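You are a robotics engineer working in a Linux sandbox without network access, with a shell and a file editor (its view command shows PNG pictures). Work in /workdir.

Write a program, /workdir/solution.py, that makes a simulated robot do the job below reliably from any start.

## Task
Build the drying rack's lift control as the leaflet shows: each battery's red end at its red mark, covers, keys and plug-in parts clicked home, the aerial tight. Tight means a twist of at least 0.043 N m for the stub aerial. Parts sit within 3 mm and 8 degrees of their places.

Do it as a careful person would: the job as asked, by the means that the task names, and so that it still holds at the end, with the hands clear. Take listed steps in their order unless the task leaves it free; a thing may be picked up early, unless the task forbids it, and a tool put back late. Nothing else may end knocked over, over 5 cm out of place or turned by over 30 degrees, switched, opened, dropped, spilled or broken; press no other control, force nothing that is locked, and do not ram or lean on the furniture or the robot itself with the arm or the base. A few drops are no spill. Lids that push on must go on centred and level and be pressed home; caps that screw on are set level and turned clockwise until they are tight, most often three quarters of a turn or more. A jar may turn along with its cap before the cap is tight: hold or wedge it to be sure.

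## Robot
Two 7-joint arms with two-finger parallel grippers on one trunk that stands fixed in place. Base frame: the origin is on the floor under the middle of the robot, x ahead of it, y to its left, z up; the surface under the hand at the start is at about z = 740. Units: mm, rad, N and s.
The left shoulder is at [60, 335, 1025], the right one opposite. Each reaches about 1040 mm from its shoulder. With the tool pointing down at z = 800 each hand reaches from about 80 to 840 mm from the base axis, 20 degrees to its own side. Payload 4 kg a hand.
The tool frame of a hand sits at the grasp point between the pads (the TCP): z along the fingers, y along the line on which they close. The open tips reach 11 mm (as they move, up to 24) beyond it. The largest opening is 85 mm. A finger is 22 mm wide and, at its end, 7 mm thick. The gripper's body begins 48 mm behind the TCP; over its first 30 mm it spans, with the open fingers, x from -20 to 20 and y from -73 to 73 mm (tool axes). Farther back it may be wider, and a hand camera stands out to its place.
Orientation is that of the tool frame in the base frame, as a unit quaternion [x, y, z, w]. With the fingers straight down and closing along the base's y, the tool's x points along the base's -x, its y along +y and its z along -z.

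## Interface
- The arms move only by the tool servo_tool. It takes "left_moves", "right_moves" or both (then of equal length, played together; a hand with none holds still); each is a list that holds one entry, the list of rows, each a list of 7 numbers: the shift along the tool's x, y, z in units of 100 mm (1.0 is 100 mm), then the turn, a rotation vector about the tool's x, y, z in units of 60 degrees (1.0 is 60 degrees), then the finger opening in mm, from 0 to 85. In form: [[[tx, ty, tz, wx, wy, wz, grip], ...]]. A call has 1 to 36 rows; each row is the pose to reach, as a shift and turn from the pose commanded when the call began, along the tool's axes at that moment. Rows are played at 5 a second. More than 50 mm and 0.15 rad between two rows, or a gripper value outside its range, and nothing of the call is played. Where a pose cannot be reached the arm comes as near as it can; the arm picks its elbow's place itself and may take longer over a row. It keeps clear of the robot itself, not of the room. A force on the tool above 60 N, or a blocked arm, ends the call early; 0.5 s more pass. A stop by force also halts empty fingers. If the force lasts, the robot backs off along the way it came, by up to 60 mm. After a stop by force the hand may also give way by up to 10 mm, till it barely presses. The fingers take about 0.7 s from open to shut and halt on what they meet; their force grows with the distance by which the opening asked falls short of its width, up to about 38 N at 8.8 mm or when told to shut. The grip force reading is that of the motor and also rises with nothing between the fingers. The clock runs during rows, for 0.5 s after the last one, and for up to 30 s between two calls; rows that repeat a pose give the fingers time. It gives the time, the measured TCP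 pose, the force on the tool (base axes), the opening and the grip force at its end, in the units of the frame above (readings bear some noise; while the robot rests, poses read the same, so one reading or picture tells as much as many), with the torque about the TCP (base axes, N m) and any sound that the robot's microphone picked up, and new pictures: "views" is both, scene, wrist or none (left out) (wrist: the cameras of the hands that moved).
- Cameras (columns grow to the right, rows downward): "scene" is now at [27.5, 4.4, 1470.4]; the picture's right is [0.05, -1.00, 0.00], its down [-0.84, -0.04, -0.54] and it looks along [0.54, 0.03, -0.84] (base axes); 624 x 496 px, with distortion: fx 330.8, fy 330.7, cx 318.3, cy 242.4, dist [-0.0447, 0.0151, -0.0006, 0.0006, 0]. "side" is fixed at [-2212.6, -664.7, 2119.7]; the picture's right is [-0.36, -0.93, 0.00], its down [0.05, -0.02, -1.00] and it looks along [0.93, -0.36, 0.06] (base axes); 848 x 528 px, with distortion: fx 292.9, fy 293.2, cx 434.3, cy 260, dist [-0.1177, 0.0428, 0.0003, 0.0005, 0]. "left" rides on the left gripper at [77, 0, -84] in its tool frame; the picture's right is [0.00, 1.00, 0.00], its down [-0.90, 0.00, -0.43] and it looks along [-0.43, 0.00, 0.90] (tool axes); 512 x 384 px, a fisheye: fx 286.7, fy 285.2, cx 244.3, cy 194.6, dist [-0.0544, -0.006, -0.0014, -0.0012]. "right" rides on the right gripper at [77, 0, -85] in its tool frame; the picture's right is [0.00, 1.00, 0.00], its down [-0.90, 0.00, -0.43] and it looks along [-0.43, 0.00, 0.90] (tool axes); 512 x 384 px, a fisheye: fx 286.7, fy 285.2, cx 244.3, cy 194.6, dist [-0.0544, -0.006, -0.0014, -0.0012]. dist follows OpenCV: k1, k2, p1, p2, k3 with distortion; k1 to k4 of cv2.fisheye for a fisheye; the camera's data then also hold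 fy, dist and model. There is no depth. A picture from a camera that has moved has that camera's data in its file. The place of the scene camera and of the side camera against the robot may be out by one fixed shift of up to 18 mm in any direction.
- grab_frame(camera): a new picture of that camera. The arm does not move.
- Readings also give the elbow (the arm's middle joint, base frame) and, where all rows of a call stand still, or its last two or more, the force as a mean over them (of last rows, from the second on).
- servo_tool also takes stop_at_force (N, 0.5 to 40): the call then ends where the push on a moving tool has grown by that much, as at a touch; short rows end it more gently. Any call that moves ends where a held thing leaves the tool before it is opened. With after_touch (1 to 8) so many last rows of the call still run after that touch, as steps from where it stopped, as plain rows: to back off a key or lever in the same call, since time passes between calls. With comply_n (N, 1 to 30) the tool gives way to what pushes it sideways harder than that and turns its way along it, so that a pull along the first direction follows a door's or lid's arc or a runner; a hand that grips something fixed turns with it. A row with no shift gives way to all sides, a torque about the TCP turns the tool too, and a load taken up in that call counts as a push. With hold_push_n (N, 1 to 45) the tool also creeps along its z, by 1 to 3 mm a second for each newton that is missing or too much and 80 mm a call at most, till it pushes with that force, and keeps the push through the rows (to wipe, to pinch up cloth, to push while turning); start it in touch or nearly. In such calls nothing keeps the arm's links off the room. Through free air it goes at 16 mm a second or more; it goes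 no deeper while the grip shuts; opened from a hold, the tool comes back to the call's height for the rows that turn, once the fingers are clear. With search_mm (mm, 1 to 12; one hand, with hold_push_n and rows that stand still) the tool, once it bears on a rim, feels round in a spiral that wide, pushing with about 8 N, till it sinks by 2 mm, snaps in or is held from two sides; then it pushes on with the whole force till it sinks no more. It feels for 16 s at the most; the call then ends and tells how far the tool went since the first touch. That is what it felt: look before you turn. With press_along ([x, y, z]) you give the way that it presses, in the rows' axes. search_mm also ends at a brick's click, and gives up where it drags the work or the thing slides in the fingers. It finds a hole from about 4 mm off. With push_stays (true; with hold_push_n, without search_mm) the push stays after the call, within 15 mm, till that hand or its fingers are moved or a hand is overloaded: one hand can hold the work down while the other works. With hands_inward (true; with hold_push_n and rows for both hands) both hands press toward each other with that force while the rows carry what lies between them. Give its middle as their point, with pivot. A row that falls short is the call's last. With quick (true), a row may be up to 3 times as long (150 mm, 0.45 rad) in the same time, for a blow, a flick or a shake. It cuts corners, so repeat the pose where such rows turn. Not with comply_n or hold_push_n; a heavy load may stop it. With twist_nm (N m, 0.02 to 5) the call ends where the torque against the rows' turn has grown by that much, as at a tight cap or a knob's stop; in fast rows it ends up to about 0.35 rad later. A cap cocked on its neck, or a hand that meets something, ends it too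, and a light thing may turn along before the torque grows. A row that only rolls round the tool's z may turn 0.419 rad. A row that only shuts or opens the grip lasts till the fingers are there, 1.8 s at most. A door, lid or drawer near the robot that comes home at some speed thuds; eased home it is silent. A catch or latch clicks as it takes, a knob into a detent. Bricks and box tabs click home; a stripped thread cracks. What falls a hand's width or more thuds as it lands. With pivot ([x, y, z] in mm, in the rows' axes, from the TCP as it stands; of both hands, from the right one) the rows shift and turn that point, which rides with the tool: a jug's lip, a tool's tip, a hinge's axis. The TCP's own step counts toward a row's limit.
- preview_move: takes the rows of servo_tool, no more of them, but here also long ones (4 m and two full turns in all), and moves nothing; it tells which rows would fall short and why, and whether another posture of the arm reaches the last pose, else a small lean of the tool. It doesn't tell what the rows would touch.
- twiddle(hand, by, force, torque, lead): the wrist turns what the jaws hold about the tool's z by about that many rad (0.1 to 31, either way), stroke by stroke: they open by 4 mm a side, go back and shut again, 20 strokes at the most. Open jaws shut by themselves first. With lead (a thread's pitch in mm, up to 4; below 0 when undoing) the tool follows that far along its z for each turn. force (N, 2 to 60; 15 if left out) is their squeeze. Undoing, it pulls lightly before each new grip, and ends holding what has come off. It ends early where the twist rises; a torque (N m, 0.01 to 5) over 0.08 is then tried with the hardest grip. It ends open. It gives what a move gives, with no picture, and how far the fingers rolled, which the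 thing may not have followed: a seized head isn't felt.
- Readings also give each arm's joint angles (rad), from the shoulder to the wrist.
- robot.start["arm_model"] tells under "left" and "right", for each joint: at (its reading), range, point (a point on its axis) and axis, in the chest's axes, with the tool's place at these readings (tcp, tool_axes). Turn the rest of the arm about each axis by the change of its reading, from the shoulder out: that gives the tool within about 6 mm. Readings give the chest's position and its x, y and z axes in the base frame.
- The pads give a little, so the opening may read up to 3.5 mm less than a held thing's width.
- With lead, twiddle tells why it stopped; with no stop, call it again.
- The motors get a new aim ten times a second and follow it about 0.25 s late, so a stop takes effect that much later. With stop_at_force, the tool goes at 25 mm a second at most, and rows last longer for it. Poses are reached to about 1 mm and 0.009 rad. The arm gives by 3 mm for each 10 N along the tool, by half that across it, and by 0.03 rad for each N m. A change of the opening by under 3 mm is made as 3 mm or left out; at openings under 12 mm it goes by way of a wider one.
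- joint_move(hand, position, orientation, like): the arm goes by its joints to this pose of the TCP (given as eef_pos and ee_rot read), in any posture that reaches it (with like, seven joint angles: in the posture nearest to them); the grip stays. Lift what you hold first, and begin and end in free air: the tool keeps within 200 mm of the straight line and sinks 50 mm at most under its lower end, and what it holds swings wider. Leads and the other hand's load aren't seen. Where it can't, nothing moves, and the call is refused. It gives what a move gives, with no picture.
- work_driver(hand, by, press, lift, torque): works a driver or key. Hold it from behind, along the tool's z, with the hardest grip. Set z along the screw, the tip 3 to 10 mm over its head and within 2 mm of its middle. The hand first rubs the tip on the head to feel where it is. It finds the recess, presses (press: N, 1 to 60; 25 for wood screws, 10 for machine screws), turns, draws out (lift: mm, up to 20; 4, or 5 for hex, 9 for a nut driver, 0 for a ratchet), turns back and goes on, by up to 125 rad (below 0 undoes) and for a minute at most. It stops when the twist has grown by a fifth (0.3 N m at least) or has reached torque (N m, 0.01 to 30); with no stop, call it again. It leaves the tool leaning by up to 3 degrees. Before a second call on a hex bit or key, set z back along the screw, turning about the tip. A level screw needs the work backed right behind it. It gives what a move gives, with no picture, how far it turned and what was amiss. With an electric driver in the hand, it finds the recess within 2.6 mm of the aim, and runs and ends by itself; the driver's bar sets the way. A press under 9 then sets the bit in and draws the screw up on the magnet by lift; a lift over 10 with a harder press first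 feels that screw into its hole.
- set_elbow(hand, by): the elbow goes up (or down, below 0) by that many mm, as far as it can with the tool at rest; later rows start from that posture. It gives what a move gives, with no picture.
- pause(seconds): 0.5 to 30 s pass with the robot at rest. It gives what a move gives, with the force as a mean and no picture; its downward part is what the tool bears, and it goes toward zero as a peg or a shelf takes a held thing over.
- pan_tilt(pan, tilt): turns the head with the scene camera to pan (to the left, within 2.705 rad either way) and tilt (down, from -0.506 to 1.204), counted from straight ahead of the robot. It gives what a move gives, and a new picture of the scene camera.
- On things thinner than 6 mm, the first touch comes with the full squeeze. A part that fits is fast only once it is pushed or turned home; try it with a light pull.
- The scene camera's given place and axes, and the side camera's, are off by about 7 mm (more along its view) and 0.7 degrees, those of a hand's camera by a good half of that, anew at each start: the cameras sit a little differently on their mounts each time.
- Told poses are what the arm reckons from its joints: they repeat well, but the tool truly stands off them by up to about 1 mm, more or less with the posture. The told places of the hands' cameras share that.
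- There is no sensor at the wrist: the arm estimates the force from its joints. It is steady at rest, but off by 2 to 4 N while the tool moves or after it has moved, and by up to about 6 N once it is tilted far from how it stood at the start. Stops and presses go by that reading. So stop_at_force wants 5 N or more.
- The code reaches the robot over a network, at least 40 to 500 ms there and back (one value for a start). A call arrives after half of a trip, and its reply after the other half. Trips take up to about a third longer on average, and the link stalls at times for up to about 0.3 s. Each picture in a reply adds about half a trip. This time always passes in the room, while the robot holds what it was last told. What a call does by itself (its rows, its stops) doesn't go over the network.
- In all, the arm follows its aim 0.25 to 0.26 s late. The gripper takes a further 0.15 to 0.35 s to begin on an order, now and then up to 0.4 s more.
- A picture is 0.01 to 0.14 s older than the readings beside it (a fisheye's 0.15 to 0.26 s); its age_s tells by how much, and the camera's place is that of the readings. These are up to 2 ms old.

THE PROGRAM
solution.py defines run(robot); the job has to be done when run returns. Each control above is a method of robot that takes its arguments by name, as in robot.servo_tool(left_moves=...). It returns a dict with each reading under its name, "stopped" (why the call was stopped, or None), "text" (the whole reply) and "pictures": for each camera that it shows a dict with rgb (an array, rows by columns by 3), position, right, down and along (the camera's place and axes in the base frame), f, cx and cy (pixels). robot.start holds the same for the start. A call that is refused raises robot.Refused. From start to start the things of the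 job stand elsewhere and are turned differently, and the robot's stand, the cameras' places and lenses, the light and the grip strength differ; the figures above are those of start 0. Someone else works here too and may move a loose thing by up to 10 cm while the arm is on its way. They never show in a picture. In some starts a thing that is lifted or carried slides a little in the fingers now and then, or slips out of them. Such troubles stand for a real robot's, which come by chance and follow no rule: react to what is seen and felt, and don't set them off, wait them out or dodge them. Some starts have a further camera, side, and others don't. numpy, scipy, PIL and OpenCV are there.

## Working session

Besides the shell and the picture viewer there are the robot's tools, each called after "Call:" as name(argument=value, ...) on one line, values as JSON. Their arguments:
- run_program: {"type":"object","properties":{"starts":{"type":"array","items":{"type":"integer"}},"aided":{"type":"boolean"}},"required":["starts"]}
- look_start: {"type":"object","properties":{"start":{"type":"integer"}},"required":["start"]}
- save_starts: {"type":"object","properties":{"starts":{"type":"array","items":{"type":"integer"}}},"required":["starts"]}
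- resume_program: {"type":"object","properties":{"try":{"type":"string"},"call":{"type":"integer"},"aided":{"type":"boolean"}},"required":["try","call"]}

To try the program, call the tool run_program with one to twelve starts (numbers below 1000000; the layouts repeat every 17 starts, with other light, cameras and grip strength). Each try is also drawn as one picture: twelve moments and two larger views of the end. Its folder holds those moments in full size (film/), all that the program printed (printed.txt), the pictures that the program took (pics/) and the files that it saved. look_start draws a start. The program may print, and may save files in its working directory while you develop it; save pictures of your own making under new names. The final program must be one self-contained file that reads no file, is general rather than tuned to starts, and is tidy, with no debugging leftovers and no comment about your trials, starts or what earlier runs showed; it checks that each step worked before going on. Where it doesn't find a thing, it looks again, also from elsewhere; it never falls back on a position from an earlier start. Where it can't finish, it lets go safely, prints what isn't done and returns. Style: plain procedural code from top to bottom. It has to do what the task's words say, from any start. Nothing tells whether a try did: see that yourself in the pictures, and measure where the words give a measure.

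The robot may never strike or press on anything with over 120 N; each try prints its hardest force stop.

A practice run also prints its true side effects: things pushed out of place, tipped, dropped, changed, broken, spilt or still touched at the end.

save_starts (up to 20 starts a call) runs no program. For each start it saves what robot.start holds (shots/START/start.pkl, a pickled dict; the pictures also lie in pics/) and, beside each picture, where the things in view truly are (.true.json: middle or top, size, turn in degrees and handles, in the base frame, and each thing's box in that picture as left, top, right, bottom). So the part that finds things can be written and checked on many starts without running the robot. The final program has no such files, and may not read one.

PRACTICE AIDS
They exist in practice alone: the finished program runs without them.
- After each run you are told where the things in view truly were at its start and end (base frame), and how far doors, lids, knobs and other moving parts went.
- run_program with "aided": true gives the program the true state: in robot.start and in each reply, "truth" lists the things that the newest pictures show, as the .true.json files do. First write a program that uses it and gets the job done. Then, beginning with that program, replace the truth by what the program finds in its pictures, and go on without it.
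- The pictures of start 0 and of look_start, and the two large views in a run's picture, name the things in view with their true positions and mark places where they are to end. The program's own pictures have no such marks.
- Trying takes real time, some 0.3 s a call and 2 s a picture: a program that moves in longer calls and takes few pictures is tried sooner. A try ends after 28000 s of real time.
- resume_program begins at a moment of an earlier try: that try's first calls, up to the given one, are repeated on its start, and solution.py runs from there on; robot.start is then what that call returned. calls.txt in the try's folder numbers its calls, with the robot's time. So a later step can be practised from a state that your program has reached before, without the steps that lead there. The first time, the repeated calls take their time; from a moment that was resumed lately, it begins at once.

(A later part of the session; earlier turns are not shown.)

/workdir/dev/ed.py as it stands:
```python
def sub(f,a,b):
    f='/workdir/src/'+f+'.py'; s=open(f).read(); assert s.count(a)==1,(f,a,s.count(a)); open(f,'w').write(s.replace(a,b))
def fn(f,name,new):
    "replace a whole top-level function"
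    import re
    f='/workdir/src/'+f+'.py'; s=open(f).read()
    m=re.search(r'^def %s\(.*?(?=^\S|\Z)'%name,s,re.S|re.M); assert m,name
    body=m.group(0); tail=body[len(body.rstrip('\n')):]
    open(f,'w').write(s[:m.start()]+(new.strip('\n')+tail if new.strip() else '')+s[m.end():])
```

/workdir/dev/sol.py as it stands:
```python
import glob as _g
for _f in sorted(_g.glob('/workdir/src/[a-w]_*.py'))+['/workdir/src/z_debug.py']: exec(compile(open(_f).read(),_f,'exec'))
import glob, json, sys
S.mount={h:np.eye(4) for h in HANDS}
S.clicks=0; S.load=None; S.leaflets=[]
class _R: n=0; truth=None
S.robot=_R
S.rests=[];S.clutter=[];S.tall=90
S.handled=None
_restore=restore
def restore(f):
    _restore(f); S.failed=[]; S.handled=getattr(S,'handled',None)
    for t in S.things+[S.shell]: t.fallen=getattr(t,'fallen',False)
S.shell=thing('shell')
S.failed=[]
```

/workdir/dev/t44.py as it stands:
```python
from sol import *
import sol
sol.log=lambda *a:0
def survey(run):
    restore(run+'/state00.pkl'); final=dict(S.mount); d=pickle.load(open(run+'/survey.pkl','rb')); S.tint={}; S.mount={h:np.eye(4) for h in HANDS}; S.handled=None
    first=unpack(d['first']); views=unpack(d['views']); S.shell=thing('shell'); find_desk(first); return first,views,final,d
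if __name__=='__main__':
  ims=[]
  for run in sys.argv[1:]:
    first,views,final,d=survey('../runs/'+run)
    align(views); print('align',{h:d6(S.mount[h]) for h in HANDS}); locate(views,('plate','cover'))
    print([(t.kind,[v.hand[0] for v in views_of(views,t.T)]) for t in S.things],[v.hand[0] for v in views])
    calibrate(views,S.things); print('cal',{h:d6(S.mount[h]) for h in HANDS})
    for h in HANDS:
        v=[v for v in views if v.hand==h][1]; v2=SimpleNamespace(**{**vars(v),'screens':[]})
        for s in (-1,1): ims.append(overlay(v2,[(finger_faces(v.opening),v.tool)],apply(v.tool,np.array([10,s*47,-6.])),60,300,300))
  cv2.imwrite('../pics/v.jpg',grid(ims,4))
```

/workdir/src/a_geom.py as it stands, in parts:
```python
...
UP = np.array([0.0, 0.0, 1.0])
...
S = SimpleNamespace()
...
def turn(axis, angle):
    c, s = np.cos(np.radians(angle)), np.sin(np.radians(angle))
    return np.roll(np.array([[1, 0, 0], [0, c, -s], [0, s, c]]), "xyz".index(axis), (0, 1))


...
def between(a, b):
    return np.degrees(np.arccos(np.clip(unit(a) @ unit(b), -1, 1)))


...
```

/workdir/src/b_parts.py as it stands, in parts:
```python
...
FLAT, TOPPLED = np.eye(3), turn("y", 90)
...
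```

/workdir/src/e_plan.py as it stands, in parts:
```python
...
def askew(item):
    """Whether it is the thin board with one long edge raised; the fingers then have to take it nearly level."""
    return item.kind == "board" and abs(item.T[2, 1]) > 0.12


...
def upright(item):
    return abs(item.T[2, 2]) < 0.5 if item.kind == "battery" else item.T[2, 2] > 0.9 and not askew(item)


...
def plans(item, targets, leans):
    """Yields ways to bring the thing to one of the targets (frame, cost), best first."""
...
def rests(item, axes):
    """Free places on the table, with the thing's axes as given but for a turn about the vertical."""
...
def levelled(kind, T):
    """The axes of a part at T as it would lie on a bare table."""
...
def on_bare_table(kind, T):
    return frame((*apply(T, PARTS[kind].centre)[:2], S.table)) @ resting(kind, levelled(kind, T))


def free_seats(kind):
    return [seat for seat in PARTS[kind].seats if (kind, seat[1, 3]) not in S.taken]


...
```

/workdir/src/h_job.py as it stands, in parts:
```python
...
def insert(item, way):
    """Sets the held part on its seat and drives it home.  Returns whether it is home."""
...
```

```bash
cd /workdir/dev; export OMP_NUM_THREADS=1 OPENBLAS_NUM_THREADS=1; python3 - <<'E'
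from ed import *
fn('e_plan','transfers','''
def transfers(item, depth):
    """Yields ways, with the costs of all that follow: to a seat, to a rest where the thing stands up, to one where it lies as now."""
    if upright(item):
        targets = [(S.shell.T @ seat, between(seat[:3, 0], -UP) / 4 if item.kind == "battery" else 0)
                   for seat in free_seats(item.kind)]
        ways = plans(item, targets, (0,) if item.kind == "aerial" else (0, -10, 10, -20, 20))
        for way in islice((way for way in ways if item.kind != "battery" or way.width < 20), 1):
            yield SimpleNamespace(**vars(way), final=True, costs=[way.cost])
    level = item.T[:3, :3] if askew(item) else levelled(item.kind, item.T)
    wishes = [level] if depth > 1 or upright(item) else []
    if not upright(item) and not askew(item):
        wishes.insert(0, FLAT if level[2, 2] > -0.5 else turn("x", 90))
    for axes in wishes if depth else ():
        leans = (0, -14, 14, -27, 27, -37, 37, -48, 48) if axes is level else (-35, 35, -45, 45)
        tried = []
        for way in plans(item, rests(item, axes), leans):
            if len(tried) == 4 * depth + 2:
                break
            if not any(T is way.target for T in tried):
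                tried.append(way.target)
                then, item.T = item.T, on_bare_table(item.kind, way.target)
                onward = SimpleNamespace(costs=[]) if level[2, 2] < -0.5 else next_move(item, depth - 1)
                item.T = then
                if onward:
                    yield SimpleNamespace(**vars(way), final=False, costs=[way.cost + 5] + onward.costs)
''')
fn('e_plan','next_move','''
def next_move(item, depth=2):
    """The next transfer on the thing's way to its seat; an awkward way is weighed against the others."""
    found = []
    for way in transfers(item, depth):
        found.append(way)
        if max(way.costs) < 28:
            break
    return min(found, key=lambda way: sum(way.costs), default=None)
''')
E
(python3 t48.py ../runs/036_start{41,45,46,49} > /tmp/a.txt 2>&1; python3 t18.py 0 18 19 3 21 5 23 24 >> /tmp/a.txt 2>&1 &) ; python3 t18.py 25 26 27 28 12 30 31 32 33 | cut -c1-260 | grep '[0-9]s\|NONE\|[lr][3-9][0-9]/'; sleep 40; cat /tmp/a.txt | grep '[1-9]s\|NONE\|[lr][3-9][0-9]/'
```

```text
25 8 bat l6/8 | bat l17/20 | boa r13/5 | buz r7/10 | radio MISSING | cov r9/10 | pla r7/0 | aer l26/54,l2/0,sw180 | whe r5/10 | gre r4/0,r12/35,r5/0 | yel l29/45,r6/0 4s | red r17/35,r6/0 | blu r14/35,r4/0
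26 9 bat l9/2 | bat l15/12 | boa l12/6 | buz l6/10 | rad l12/20 | cov l30/20 | pla l8/10 | aer r19/44,l3/0,sw180 | whe l7/20 | gre r12/35,l5/0 | yel l6/14,l15/35,l4/0 | red l6/0,l13/35,l6/0 | blu r7/0,l14/35,l4/0
28 11 bat l3/0 | bat l27/32,l10/0 3s | boa l8/0,r13/0 | buz r2/0 | rad r7/10 | cov r7/0 | pla r7/0 | aer r16/44,r2/0,sw180 | whe r2/0 | gre r16/46,r4/0 | yel r6/14,r15/45,r4/0 | red r16/35,r6/0 | blu r3/0,r15/45,r4/0 6s
12 12 bat l3/0 | bat l29/24 | boa l16/7 | buz l9/10 | rad l11/20 | cov r12/20 | pla r10/20 | aer l18/44,l2/0,sw180 | whe r6/10 | gre r3/0,l14/45,l4/0 | yel r11/35,r6/10 | red r4/0,r11/35,l7/0 5s | blu r5/0,r11/35,r7/10
32 15 bat l10/12 | bat l10/14,l11/10 | boa l12/1 | buz l2/0 | rad l8/10 | cov r11/10 | pla r8/0 | aer r4/9,r11/44,l3/0,sw180 | whe r7/10 | gre r4/0,l21/35,l5/0 | yel r5/0,l22/35,l4/0 | red r5/0,r11/35,l7/0 | blu l4/0,r14/35,l5/0 4s
7 bat l2/l0/c0/w14>c0 0s | batP l18/l2/c0/w14>c2 0s | boaP l26/l7/c7/w49,l15/l0/c0/w49>c0 6s
11 bat l2/l0/c0/w14>c0 0s | bat l32/l37/c0/w14,l10/l0/c0/w14>c0 3s | boaP r24/l0/c0/w49,r19/l0/c0/w49>c0 4s
18 1 bat l5/0 | bat l11/10 | boa l12/0 | buz l2/0 | rad l7/10 | cov r9/0 | pla r7/0 | aer r6/5,r12/44,r3/0,sw180 | whe l5/0 | gre r20/35,r5/0 | yel r3/0,r17/35,r4/0 3s | red r3/0,r11/35,r6/0 | blu r12/14,r11/35,r5/0
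19 2 bat l3/0 | bat l11/10 | boa r13/0 | buz l5/0 | rad l8/10 | cov r9/0 | pla r7/0 | aer r4/9,r17/44,r2/0,sw180 | whe r2/0 | gre r5/14,r15/45,r4/0 | yel r3/0,r19/35,r4/0 | red r27/37,r15/45,r6/0 5s | blu r4/0,r14/45,r4/0
3 3 bat l8/1 | bat l7/0 | boa l7/0,l12/0 | buzzer MISSING | rad l8/10 | cov r9/0 | pla r7/0 | aer r4/9,r16/44,l3/0,sw179 | whe l4/0 | gre r6/0,r21/35,l5/0 | yel r4/0,l17/45,r5/0 | red r17/35,r6/0 | blu l7/14,r15/45,l6/0 4s
```

```bash
cd /workdir; ls; ls src; wc -l src/*.py; cat build.sh
```

```text
build.sh
dev
pics
runs
shots
solution.py
src
src_old1
src_old2
src_old3
src_old4
start0
a_geom.py
b_parts.py
c_vision.py
d_arm.py
e_plan.py
f_room.py
g_find.py
h_job.py
x0_common.py
x1_exp.py
x2_exp.py
x3_exp.py
x4_exp.py
x5_exp.py
x6_exp.py
z_debug.py
  161 src/a_geom.py
   99 src/b_parts.py
  159 src/c_vision.py
  128 src/d_arm.py
  303 src/e_plan.py
   97 src/f_room.py
  366 src/g_find.py
  266 src/h_job.py
   95 src/x0_common.py
    8 src/x1_exp.py
   23 src/x2_exp.py
   13 src/x3_exp.py
    7 src/x4_exp.py
   23 src/x5_exp.py
   14 src/x6_exp.py
  110 src/z_debug.py
 1872 total
#!/bin/bash
# usage: build.sh file...   (concatenates src files into solution.py)
cd /workdir; cat $(for f in "$@"; do ls src/$f*.py; done) > solution.py; python3 -c "import ast;ast.parse(open('solution.py').read())"
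```

```bash
cd /workdir; cat src/a_geom.py src/b_parts.py
```

```text
"""Builds the lift control of the drying rack as its leaflet shows.

Frames are 4 x 4 matrices, lengths mm, angles degrees.  Things are found with
the hand cameras and located by fitting the edges of small solid models.
"""
from contextlib import suppress
from functools import cache
from heapq import heappop, heappush
from itertools import cycle, islice, product
from types import SimpleNamespace

import cv2
import numpy as np
from numpy.linalg import inv, norm
from scipy.spatial.transform import Rotation

HANDS = ("left", "right")
SIDE = {"left": 1, "right": -1}
UP = np.array([0.0, 0.0, 1.0])
DOWN = np.diag([-1.0, 1.0, -1.0])
S = SimpleNamespace()


class Trouble(Exception):
    """A step did not work."""


# ---------------------------------------------------------------- geometry

def unit(v):
    return v / np.maximum(norm(v, axis=-1, keepdims=True), 1e-9)


def wrap(angle, period=360):
    return (angle + period / 2) % period - period / 2


def turn(axis, angle):
    c, s = np.cos(np.radians(angle)), np.sin(np.radians(angle))
    return np.roll(np.array([[1, 0, 0], [0, c, -s], [0, s, c]]), "xyz".index(axis), (0, 1))


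def frame(place=(0, 0, 0), axes=np.eye(3)):
    T = np.eye(4)
    T[:3, 3], T[:3, :3] = place, axes
    return T


def flat(x, y, z, yaw=0):
    return frame((x, y, z), turn("z", yaw))


def tilted(vector):
    """The axes after a turn by this rotation vector."""
    return cv2.Rodrigues(np.radians(vector, dtype=float))[0]


def nudge(d):
    """The frame of a shift and a rotation vector."""
    return frame(d[:3], tilted(d[3:]))


def rotvec(R):
    return Rotation.from_matrix(R).as_rotvec(degrees=True)


def apply(T, points):
    return points @ T[:3, :3].T + T[:3, 3]


def raised(T, dz):
    return frame(UP * dz) @ T


def heading(v):
    return np.degrees(np.arctan2(v[1], v[0]))


def between(a, b):
    return np.degrees(np.arccos(np.clip(unit(a) @ unit(b), -1, 1)))


def swing(a, b):
    """The shortest turn that takes direction a to b, as a rotation vector."""
    return unit(np.cross(a, b)) * between(a, b)


def rect(x, y, a, b):
    return np.array([x, y]) + np.array([[-a, -b], [a, -b], [a, b], [-a, b]]) / 2


def disc(x, y, d):
    t = np.arange(20) * np.pi / 10
    return np.array([x, y]) + 0.503 * d * np.stack([np.cos(t), np.sin(t)], 1)


def solid(low, high, z0, z1, colour):
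    """A convex piece between two outlines: corners, face normals and edges."""
    n = len(low)
    V = np.vstack([np.c_[low, np.full(n, z0)], np.c_[high, np.full(n, z1)]]).astype(float)
    i, j = np.arange(n), (np.arange(n) + 1) % n
    N = np.vstack([unit(np.cross(V[j] - V[i], V[i + n] - V[i])), -UP, UP])
    lines = [line for a, b in zip(i, j)
             for line in ((a, b, a, n, False), (a + n, b + n, a, n + 1, False), (b, b + n, a, b, n > 8))]
    return SimpleNamespace(V=V, N=N, lines=lines, colour=colour, solid=True, round=n > 8,
                           middle=frame((V.min(0) + V.max(0)) / 2), halves=np.ptp(V, axis=0) / 2)


def box(x, y, a, b, z0, z1, colour=None):
    return solid(rect(x, y, a, b), rect(x, y, a, b), z0, z1, colour)


def rod(x, y, d, z0, z1, colour=None, top=None):
    return solid(disc(x, y, d), disc(x, y, top or d), z0, z1, colour)


def mark(outline, z, colour=None, facing=1):
    """A flat patch on a surface."""
    n = len(outline)
    return SimpleNamespace(V=np.c_[outline, np.full(n, z)], N=facing * UP[None], colour=colour, solid=False,
                           middle=np.eye(4), lines=[(a, (a + 1) % n, 0, 0, False) for a in range(n)])


def placed(pieces, T):
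    return [SimpleNamespace(**{**vars(p), "V": apply(T, p.V), "N": p.N @ T[:3, :3].T, "middle": T @ p.middle})
            for p in pieces]


def model(pieces, step=1.5):
    """Points along the edges of the pieces, with their direction and the normals on either side."""
    rows = []
    for p in pieces:
        for a, b, f, g, smooth in p.lines:
            d = p.V[b] - p.V[a]
            n = max(1, int(norm(d) / step + 0.137))
            t = (np.arange(n)[:, None] + 0.5) / n
            rows.append(np.c_[p.V[a] + t * d, np.tile(np.r_[unit(d), p.N[f], p.N[g], smooth], (n, 1))])
    M = np.vstack(rows)
    return SimpleNamespace(pieces=pieces, P=M[:, :3], along=M[:, 3:6], N1=M[:, 6:9], N2=M[:, 9:12],
                           smooth=M[:, 12] > 0)


def hidden(pieces, eye, points):
    """Which points lie behind one of the pieces, seen from the eye."""
    out, rays = np.zeros(len(points), bool), (points - eye).T.copy()
    for p in pieces:
        if p.solid:
            room = (p.N @ p.V.T).max(1) - 0.08 - p.N @ eye
            rate = p.N @ rays
            t = room[:, None] / np.where(rate == 0, 1e-9, rate)
            out |= np.where(rate < 0, t, 0).max(0) < np.minimum(np.where(rate >= 0, t, 1).min(0), 0.9975)
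    return out


def visible(m, eye):
    """The indices of the model's edge points that the eye sees."""
    ray = unit(eye - m.P)
    a, b = (m.N1 * ray).sum(1), (m.N2 * ray).sum(1)
    i = np.flatnonzero(np.where(m.smooth, (a > 0) != (b > 0), np.maximum(a, b) > 0.02))
    return i[~hidden(m.pieces, eye, m.P[i])]


# ---------------------------------------------------------------- the parts
# Each part's z points up as it is built in, from its lower face.  A battery's
# z runs from its middle to its red end.

BAY_X, SLOT_Y = -65.5, 12.5
KEY_X, KEY_Y = {"green": -36, "red": -12, "blue": 12, "yellow": 36}, -11.5
BOARD_X = 35.5
FLAT, TOPPLED = np.eye(3), turn("y", 90)


def shell_pieces():
    floor = box(0, 0, 200, 58, 0, 4, "grey")
    floor.lines = []
    pieces = [floor, box(-30.2, 0, 2.8, 52, 4, 10, "grey")]
    for k in (-1, 1):
        y = k * SLOT_Y
        pieces += [box(0, k * 27.5, 200, 3, 0, 10, "grey"), box(k * 98.5, 0, 3, 52, 0, 10, "grey")]
        for j in (-1, 1):
            pieces += [box(BAY_X + j * 27.1, y, 1.8, 7.7, 4, 17, "grey"),
                       box(BAY_X + j * 14.1, y, 5.7, 20, 4, 8, "grey"),
                       mark(rect(BAY_X + j * 5.05, y, 10.1, 13.1), 4.3, "red" if j == k else "white")]
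            pieces += [box(BAY_X + j * 17.1, y + i * 9.1, 5.7, 2.8, 4, 15.3, "grey") for i in (-1, 1)]
    for x, y in ((-56.2, 16.6), (-56.2, -16.6), (56.2, -16.6)):
        pieces += [rod(BOARD_X + x, y, 9, 4, 10, "grey"), rod(BOARD_X + x, y, 4.1, 10, 16.1, "grey")]
    return pieces + [rod(BOARD_X + 56.2, 16.6, 9, 4, 10, "grey"), rod(BOARD_X, 0, 9, 4, 10, "grey")]


def board_pieces():
    pieces = [box(0, 0, 122, 49, 0, 3, "green")]
    for x in KEY_X.values():
        pieces += [box(x, KEY_Y, 9.8, 9.8, 3, 7.8, "black"), box(x, KEY_Y, 4.5, 4.5, 7.8, 16.1, "white")]
    pieces += [mark(disc(x, y, 5.3), 3) for x, y in ((-56.2, 16.6), (-56.2, -16.6), (56.2, -16.6))]
    pieces += [rod(x, 12.5, 2.8, 3, 7) for x in (-17, 1, 21)]
    return pieces + [rod(-40, 12.5, 9.8, 3, 15.8, "yellow"), rod(-40, 12.5, 6, 15.8, 24.5, "yellow"),
                     rod(47, 12.5, 11, 3, 11), rod(47, 12.5, 5.6, 11, 24.7)]


def plate_pieces():
    pieces = [box(0, 0, 129.8, 58, 0, 17.5, "white"),
              mark(disc(-40, 12.5, 12.2), 17.5, "black"), mark(disc(47, 12.5, 8.8), 17.5, "black")]
    for colour, x in KEY_X.items():
        pieces += [mark(rect(x, KEY_Y, 18, 18), 17.5, "black"), mark(rect(x, -24.5, 15.5, 4.2), 17.5, colour)]
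    return pieces


def part(pieces, seats=(), lows=(), entry=0.0, centre=None, lies=(FLAT,), falls=(), aside=0.0):
    """seats: its frames in the shell; lows: finger tip heights over its lower side;
    entry: the height over the seat at which it meets its pins; lies: the ways it can lie;
    falls: further ways after a fall; aside: how far from its middle, along y, there is room to press on it."""
    corners, body = np.vstack([p.V for p in pieces]), pieces[0].V
    size = np.ptp(body, axis=0)
    return SimpleNamespace(pieces=pieces, model=model(pieces, 2.5 if size.max() > 60 else 1.2), seats=seats,
                           lows=lows, entry=entry, aside=aside, round=len(body) > 8, size=size, body=body,
                           centre=body.mean(0) if centre is None else np.array(centre),
                           low=corners.min(0), high=corners.max(0), lies=lies, falls=falls)


def seats(x, y, z, ways):
    return [flat(x, y, z, yaw) for yaw in np.arange(ways) * 360 / ways]


PARTS = {
    "shell": part(shell_pieces()),
    "battery": part([rod(0, 0, 13.8, -24.7, 8.7, "black"), rod(0, 0, 13.8, 8.7, 24.7, "red")],
                    [flat(BAY_X, SLOT_Y * k, 15, 90 - 90 * k) @ frame(axes=turn("x", spin) @ turn("y", 90))
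                     for k in (1, -1) for spin in (0, -12, 12)], (4.5,), 8.5, (0, 0, 0), [TOPPLED]),
    "board": part(board_pieces(), seats(BOARD_X, 0, 10, 1), (-0.6,), 6, aside=2),
    "radio": part([box(0, 0, 29.6, 13.8, 0, 9.4, "purple"), mark(rect(0, 0, 15.9, 9.9), 9.4, "white")],
                  seats(BOARD_X - 8, 12.5, 13, 2), (2.5, 0.5), 6, falls=[turn("x", a) for a in (90, 180, 270)]),
    "buzzer": part([rod(0, 0, 13.9, 0, 7.7, "black"), rod(0, 0, 13.9, 7.7, 9.9, "black", 11.6), mark(disc(0, 0, 2.4), 9.9)],
                   seats(BOARD_X + 21, 12.5, 13, 12), (2.5, 0.5), 6, (0, 0, 5), falls=[TOPPLED]),
    "cover": part([box(0, 0, 69, 58, 0, 17.5, "white")], seats(BAY_X, 0, 10, 2), (6,), 7),
    "plate": part(plate_pieces(), seats(BOARD_X - 0.2, 0, 10, 1), (6,), 10, aside=6),
    "aerial": part([rod(0, 0, 18.2, 0, 16.5, "grey"), rod(0, 0, 18.2, 16.5, 22.3, "grey", 9.8),
                    rod(0, 0, 9.8, 22.3, 45.5, "grey", 8.5), rod(0, 0, 8.5, 45.5, 48.6, "grey", 4.5)],
                   seats(BOARD_X - 40, 12.5, 28, 12), (3,), 8, (0, 0, 10.5), [turn("y", 99), FLAT]),
    "wheel": part([rod(0, 0, 19.8, 0, 13.4, "black"), rod(0, 0, 19.8, 13.4, 14.4, "black", 18)],
                  seats(BOARD_X + 47, 12.5, 28, 12), (4,), 7, (0, 0, 7.2), [FLAT, TOPPLED]),
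    **{colour: part([box(0, 0, 15.8, 15.8, 0, 20.8, colour), mark(rect(0, 0, 5.1, 5.1), 0, "black", -1)],
                    seats(BOARD_X + x, KEY_Y, 18, 4), (2.5, 7, 11.5), 9, lies=[TOPPLED, FLAT]) for colour, x in KEY_X.items()},
}
SOCKETED = ("buzzer", "wheel", *KEY_X)
ORDER = ("battery", "battery", "board", "buzzer", "radio", "cover", "plate", "aerial", "wheel",
         "green", "yellow", "red", "blue")


def thing(kind, T=None, fallen=False):
    """A part in the room; a fallen one may lie any way round, on anything."""
    return SimpleNamespace(kind=kind, T=T, fallen=fallen, pieces=PARTS[kind].pieces, model=PARTS[kind].model)


def lies(item):
    return [*PARTS[item.kind].lies, *PARTS[item.kind].falls * item.fallen]


def centre_of(item):
    return apply(item.T, PARTS[item.kind].centre)
```

```bash
cd /workdir; cat src/c_vision.py src/d_arm.py
```

```text
# ---------------------------------------------------------------- pictures

# Each colour runs from its dull to its glossy look (see hues), and has a width.
COLOURS = {
    "table": ((0, 0, -0.25), (0, 0, 0.05), 0.03),
    "beige": ((0.16, 0.08, 0.1), (0.16, 0.08, 0.5), 0.025),
    "white": ((0.11, 0.11, 0.2), (0.14, 0.13, 1.1), 0.04),
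    "grey": ((0.07, 0.19, -0.6), (0.08, 0.2, -0.05), 0.035),
    "black": ((0.03, 0.05, -1.5), (0.1, 0.16, -0.55), 0.05),
    "red": ((1.3, 0.06, -0.8), (0.5, 0.12, 0.05), 0.09),
    "green": ((-0.55, -0.42, -0.9), (-0.17, -0.11, -0.15), 0.06),
    "blue": ((-0.38, 0.7, -0.7), (-0.07, 0.36, 0.1), 0.08),
    "yellow": ((0.28, -1.15, -0.5), (0.17, -0.3, 0.4), 0.08),
    "orange": ((0.95, -0.75, -0.6), (0.55, -0.35, 0.1), 0.08),
    "purple": ((0.44, 0.76, -0.5), (0.21, 0.37, 0), 0.06),
}


def tip(opening):
    """How far the finger tips reach beyond the grasp point."""
    return np.sqrt(57.15 ** 2 - (opening / 2 - 5) ** 2) - 32.7


def finger_pieces(opening):
    z = tip(opening)
    return [piece for s in (-1, 1) for piece in (box(0, s * (opening / 2 + 3.4), 23.5, 8.5, z - 40, z + 1),
                                                 box(0, s * (opening / 2 + 11), 22, 12, z - 60, z - 5))]


def finger_faces(opening):
    """The light sides of the two finger tips, which face the camera."""
    faces = [mark(rect(19.8 - tip(opening), s * (opening / 2 + 4.5), 34.5, 5.2), 10.5) for s in (-1, 1)]
    return model(placed(faces, frame(axes=turn("y", 90))), 1.0)


def table_tint(logs):
    """The two colour ratios of the light green top, which is the commonest green thing in view."""
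    tints = logs[logs[..., 2] > 4, :2]
    green, level = -tints.mean(1), 0.1
    for _ in range(8):
        level = (np.percentile(green, 10) + np.median(green[green >= min(level, green.max())])) / 2
    return np.median(tints[green >= level], 0)


def hues(hand, image):
    """Per pixel the logarithms of red / green, blue / green and brightness, less those of the table nearby."""
    r, g, b = np.log(image + 4).transpose(2, 0, 1)
    logs = np.dstack([r - g, b - g, (r + g + b) / 3])
    smooth = cv2.blur(logs, (5, 5))
    if hand not in S.tint:
        S.tint[hand] = table_tint(smooth)
    tint = S.tint[hand]
    for reach in (0.07, 0.05):
        bare = (norm(smooth[..., :2] - tint, axis=2) < reach) & (smooth[..., 2] > 3.6)
        tint = np.median(smooth[bare, :2], 0) if bare.any() else tint
    bare = cv2.erode(bare.astype(np.float32), np.ones((5, 5)))[..., None] + 1e-6
    small = cv2.resize(np.dstack([logs * bare, bare]), None, fx=0.25, fy=0.25, interpolation=cv2.INTER_AREA)
    near = sum(cv2.GaussianBlur(small, (0, 0), width) * weight for width, weight in ((2.5, 1), (8, 0.02), (30, 0.0004)))
    return logs - cv2.resize(near[..., :3] / near[..., 3:], logs.shape[1::-1])


def odds(values):
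    """Per pixel and colour, from 0 to 1, how well that colour fits."""
    fits = []
    for dull, glossy, width in COLOURS.values():
        scale = np.float32([1 / width, 1 / width, 0.3 / width])
        line, off = np.float32(np.subtract(glossy, dull)) * scale, (values - np.float32(dull)) * scale
        off -= np.clip(off @ line / (line @ line), 0, 1)[..., None] * line
        fits.append(1 / (1 + off ** 2 @ np.float32([0.5, 0.5, 0.5])) ** 2)
    fits = dict(zip(COLOURS, fits / np.maximum(np.max(fits, 0), 0.05)))
    return {**fits, "black": np.maximum(fits["black"], 0.6 * fits["grey"]), "grey": np.maximum(fits["grey"], 0.5 * fits["black"])}


def make_view(hand, picture, tool, opening):
    axes = Rotation.from_matrix(np.array([picture[k] for k in ("right", "down", "along")]).T).as_matrix()
    image = cv2.GaussianBlur(picture["rgb"].astype(np.float32), (0, 0), 0.6)
    return SimpleNamespace(hand=hand, picture=picture, told=frame(picture["position"], axes), tool=tool, opening=opening,
                           image=image, odds=odds(hues(hand, image)), screens=placed(finger_pieces(opening), tool))


def camera(view):
    return view.told @ S.mount[view.hand]


def project(view, T, points):
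    """Pixels of points that are given in the frame T."""
    c, p = apply(inv(camera(view)) @ T, points), view.picture
    r = np.hypot(c[..., 0], c[..., 1])
    angle = np.arctan2(r, c[..., 2])
    scale = angle * np.polyval([*p["dist"][::-1], 1], angle ** 2) / np.maximum(r, 1e-9)
    return np.stack([p["cx"] + p["f"] * c[..., 0] * scale, p["cy"] + p["fy"] * c[..., 1] * scale], -1)


def sample(image, uv, mode=cv2.INTER_CUBIC):
    return cv2.remap(image, uv.astype(np.float32), None, mode, borderMode=cv2.BORDER_REPLICATE)


def in_picture(view, uv):
    h, w = view.image.shape[:2]
    centred = np.abs(uv - [w / 2, h / 2])
    return (centred[..., 0] < w / 2 - 6) & (centred[..., 1] < h / 2 - 6) & (norm(centred, axis=-1) < 270)


def outline(view, m, T):
    """The model's edge points that the view shows: their indices, pixels and normals."""
    eye = camera(view)[:3, 3]
    i = visible(m, apply(inv(T), eye))
    i = i[~hidden(view.screens, eye, apply(T, m.P[i]))]
    i = i[in_picture(view, project(view, T, m.P[i]))]
    uv = project(view, T, m.P[i])
    return i, uv, unit(project(view, T, m.P[i] + 0.2 * m.along[i]) - uv)[:, ::-1] * [1, -1]


def find_edges(view, m, T, reach):
    """For each edge point the image edge within reach pixels, with the normal and a weight."""
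    i, uv, n = outline(view, m, T)
    if len(i) == 0:
        return i, uv, n, np.zeros(0)
    s = np.arange(-reach - 1, reach + 1.01, 0.5)
    line = uv[:, None] + s[:, None] * n[:, None]
    profile = sum(sample(view.image, line + k * (n[:, None, ::-1] * [1, -1])) for k in (-1.2, 0, 1.2)) / 3
    slope = norm(profile[:, 2:] - profile[:, :-2], axis=2)
    before, at, after, s = slope[:, :-2], slope[:, 1:-1], slope[:, 2:], s[2:-2]
    peak = (at >= after) & (at > before)
    k = np.arange(len(i)), np.argmax(peak * np.sqrt(at) * np.exp(-(s / reach) ** 2), 1)
    a, b, c = before[k], at[k], after[k]
    offset = s[k[1]] + 0.25 * np.clip((a - c) / np.minimum(a - 2 * b + c, -1e-6), -2, 2)
    return i, uv + offset[:, None] * n, n, peak[k] * b ** 2 / (b ** 2 + 100)


def adjust(scene, spread, reaches, x=None):
    """Fits unknowns x, known to about their spread; scene(x) lists (view, model, frame).

    Returns x and the share of edge points that found their edge.
    """
    x, prior = np.zeros(len(spread)) if x is None else x, np.diag(1 / np.array(spread, float) ** 2)
    for reach in reaches:
        found = [find_edges(view, m, T, reach) for view, m, T in scene(x)]
        weight = np.concatenate([f[3] for f in found])
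        misses = [np.concatenate([((project(view, T, m.P[i]) - uv) * n).sum(1)
                                  for (view, m, T), (i, uv, n, _) in zip(scene(x + dx), found)])
                  for dx in np.vstack([0 * x, 1e-3 * np.eye(len(x))])]
        J, step = (np.array(misses[1:]) - misses[0]).T / 1e-3, 0 * x
        for _ in range(8):
            miss = misses[0] + J @ step
            JW = J.T * weight / (1 + (miss / max(0.6, reach / 5)) ** 2)
            step = -np.linalg.solve(JW @ J + prior, JW @ misses[0] + prior @ x)
        x = x + step
    return x, (weight * (np.abs(miss) < 1)).sum() / max(len(miss), 1)


def fit(views, m, T, spread, reaches=(8, 6, 4, 3, 2), axes=np.eye(3)):
    """The frame near T at which the model matches; spread is for shifts and turns along the axes."""
    centre = frame(apply(T, m.P.mean(0)), axes)
    local = inv(centre) @ T
    x, share = adjust(lambda x: [(view, m, centre @ nudge(x) @ local) for view in views], spread, reaches)
    return centre @ nudge(x) @ local, share


# ---------------------------------------------------------------- the arms

UPPER_ARM, FOREARM, WRIST = 421.0, 314.0, 309.5
EYE = np.array([77.0, 0.0, -84.0])
TABLE, HOVER = 740.0, 45.0
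HOME = np.array([320.0, 320.0])


def take(reply):
    """Keeps the readings of a reply."""
    S.reply = reply
    S.clicks += any(line.startswith("heard") and "snap" in line for line in reply["text"].split("\n"))
    S.tool = {h: frame(reply[h + "_eef_pos"], Rotation.from_quat(reply[h + "_ee_rot"]).as_matrix()) for h in HANDS}
    return reply


def opening(hand):
    return S.reply[hand + "_grip_width"]


def posture(hand, T):
    """The arm at a tool pose with its elbow up: its spare reach, its wrist's bend and roll."""
    shoulder = np.array(S.reply["chest position"]) + np.array([60, 335 * SIDE[hand], 0]) @ S.reply["chest axes"]
    wrist = T[:3, 3] - WRIST * T[:3, 2]
    span, line = norm(wrist - shoulder), unit(wrist - shoulder)
    along = min((UPPER_ARM ** 2 - FOREARM ** 2 + span ** 2) / (2 * span), UPPER_ARM)
    elbow = shoulder + along * line + np.sqrt(UPPER_ARM ** 2 - along ** 2) * unit(UP - line * line[2])
    back = (elbow - wrist) @ T[:3, :3]
    inward = np.cross(np.cross(elbow - shoulder, wrist - elbow), wrist - elbow)
    return SimpleNamespace(shoulder=shoulder, elbow=elbow, wrist=wrist, spare=UPPER_ARM + FOREARM - span, span=span,
                           ahead=(elbow - shoulder)[:2] @ unit(line[:2]), bend=between(back, -UP),
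                           flex=90 - between(inward, T[:3, 2]), roll=heading(back) % 360, bearing=heading(line))


def tool_axes(yaw, lean=(0, 0, 0)):
    return tilted(lean) @ turn("z", yaw) @ DOWN


def yaw_and_lean(T):
    lean = swing(-UP, T[:3, 2])
    return heading(-(tilted(-lean) @ T[:3, 0])), lean


def glide(start, end, step=40.0, roll=0.0):
    """Poses from start to end; of the two ways to turn, the one nearer to roll is taken."""
    (yaw0, lean0), (yaw1, lean1) = yaw_and_lean(start), yaw_and_lean(end)
    change, shift = roll + wrap(yaw1 - yaw0 - roll), end[:3, 3] - start[:3, 3]
    n = int(max(norm(shift) / step, (abs(change) + norm(lean1 - lean0)) / 7.5)) + 1
    return [frame(start[:3, 3] + t * shift, tool_axes(yaw0 + t * change, lean0 + t * (lean1 - lean0)))
            for t in np.arange(1, n + 1) / n]


def winding(hand, goal):
    """By how much the tool has to yaw to get to the goal without the wrist passing its stop."""
    now = 180 - SIDE[hand] * np.degrees(S.reply[hand + "_joint angles"][6])
    yaws = []
    for T, roll in ((S.aim[hand], now), (goal, posture(hand, goal).roll)):
        rough = roll + posture(hand, T).bearing
        yaws.append(rough + wrap(yaw_and_lean(T)[0] - rough))
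    return yaws[1] - yaws[0]


def play(hand, poses, grip=None, **options):
    """Moves the tool through the poses.  The commanded pose isn't told: it is reckoned, and drawn toward the measured one."""
    S.grip[hand] = S.grip[hand] if grip is None else float(np.clip(grip, 0, 85))
    for k in range(0, len(poses), 36):
        steps = [inv(S.aim[hand]) @ T for T in poses[k:k + 36]]
        rows = [[*map(float, np.r_[T[:3, 3] / 100, rotvec(T[:3, :3]) / 60]), S.grip[hand]] for T in steps]
        reply = take(S.robot.servo_tool(**{hand + "_moves": [rows]}, views="none", **options))
        aim = S.aim[hand] @ steps[-1]
        off = inv(aim) @ S.tool[hand]
        off = np.r_[off[:3, 3], rotvec(off[:3, :3])]
        lost = reply["stopped"] or ("out of reach" in reply["text"] and (norm(off[:3]) > 2.5 or norm(off[3:]) > 1.5))
        S.aim[hand] = S.tool[hand] if lost else aim if options else aim @ nudge(off / 2)
        if S.load and hand == S.hand and (opening(hand) < 6 or "left the tool" in (reply["stopped"] or "")):
            item, S.load = S.load, None
            raise Trouble("the %s slipped out" % item.kind)
        if lost:
            break
    return reply


def move(hand, *poses, grip=None, step=40.0, rest=0, **options):
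    """Moves straight from pose to pose, then rests for so many rows."""
    rows = [S.aim[hand]]
    for T in poses:
        rows += glide(rows[-1], T, step)
    return play(hand, rows[1:] + rows[-1:] * rest, grip, **options)


def off_wall(points):
    return S.wall - apply(inv(S.desk), np.array(points))[..., 1]


def raise_elbow(hand):
    """Brings the elbow back up if it has strayed far, or toward the wall."""
    top, elbow = posture(hand, S.tool[hand]).elbow, S.reply[hand + "_elbow"]
    if norm(top - elbow) > 80 or off_wall(elbow) < min(off_wall(top) - 30, 190):
        take(S.robot.set_elbow(hand=hand, by=100))
        S.aim[hand] = S.tool[hand]


def steer(hand, poses, grip=None):
    """Plays the poses; where the elbow could swing into the wall, only a few at a time."""
    while poses:
        raise_elbow(hand)
        walled = off_wall(posture(hand, S.tool[hand]).shoulder) < 500
        n = max(int((off_wall(S.reply[hand + "_elbow"]) - 70) / 30), 1) if walled else len(poses)
        play(hand, glide(S.aim[hand], poses[0]) + poses[1:n], grip)
        poses = poses[n:] if norm(S.aim[hand] - poses[:n][-1]) < 6 else []


def snap(hand):
    picture = S.robot.grab_frame(camera=hand)["pictures"][hand]
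    return make_view(hand, picture, S.tool[hand], opening(hand))


def begin(robot):
    S.robot, S.clicks, S.table = robot, 0, TABLE
    take(robot.start)
    S.aim = dict(S.tool)
    S.grip = {h: 85.0 for h in HANDS}
    S.mount = {h: np.eye(4) for h in HANDS}
    S.tint, S.hand, S.load, S.held, S.handled = {}, None, None, None, None
    S.shell, S.todo, S.taken, S.things = thing("shell"), list(ORDER), [], []
    S.rests, S.clutter, S.tall, S.failed = [], [], 90, []
```

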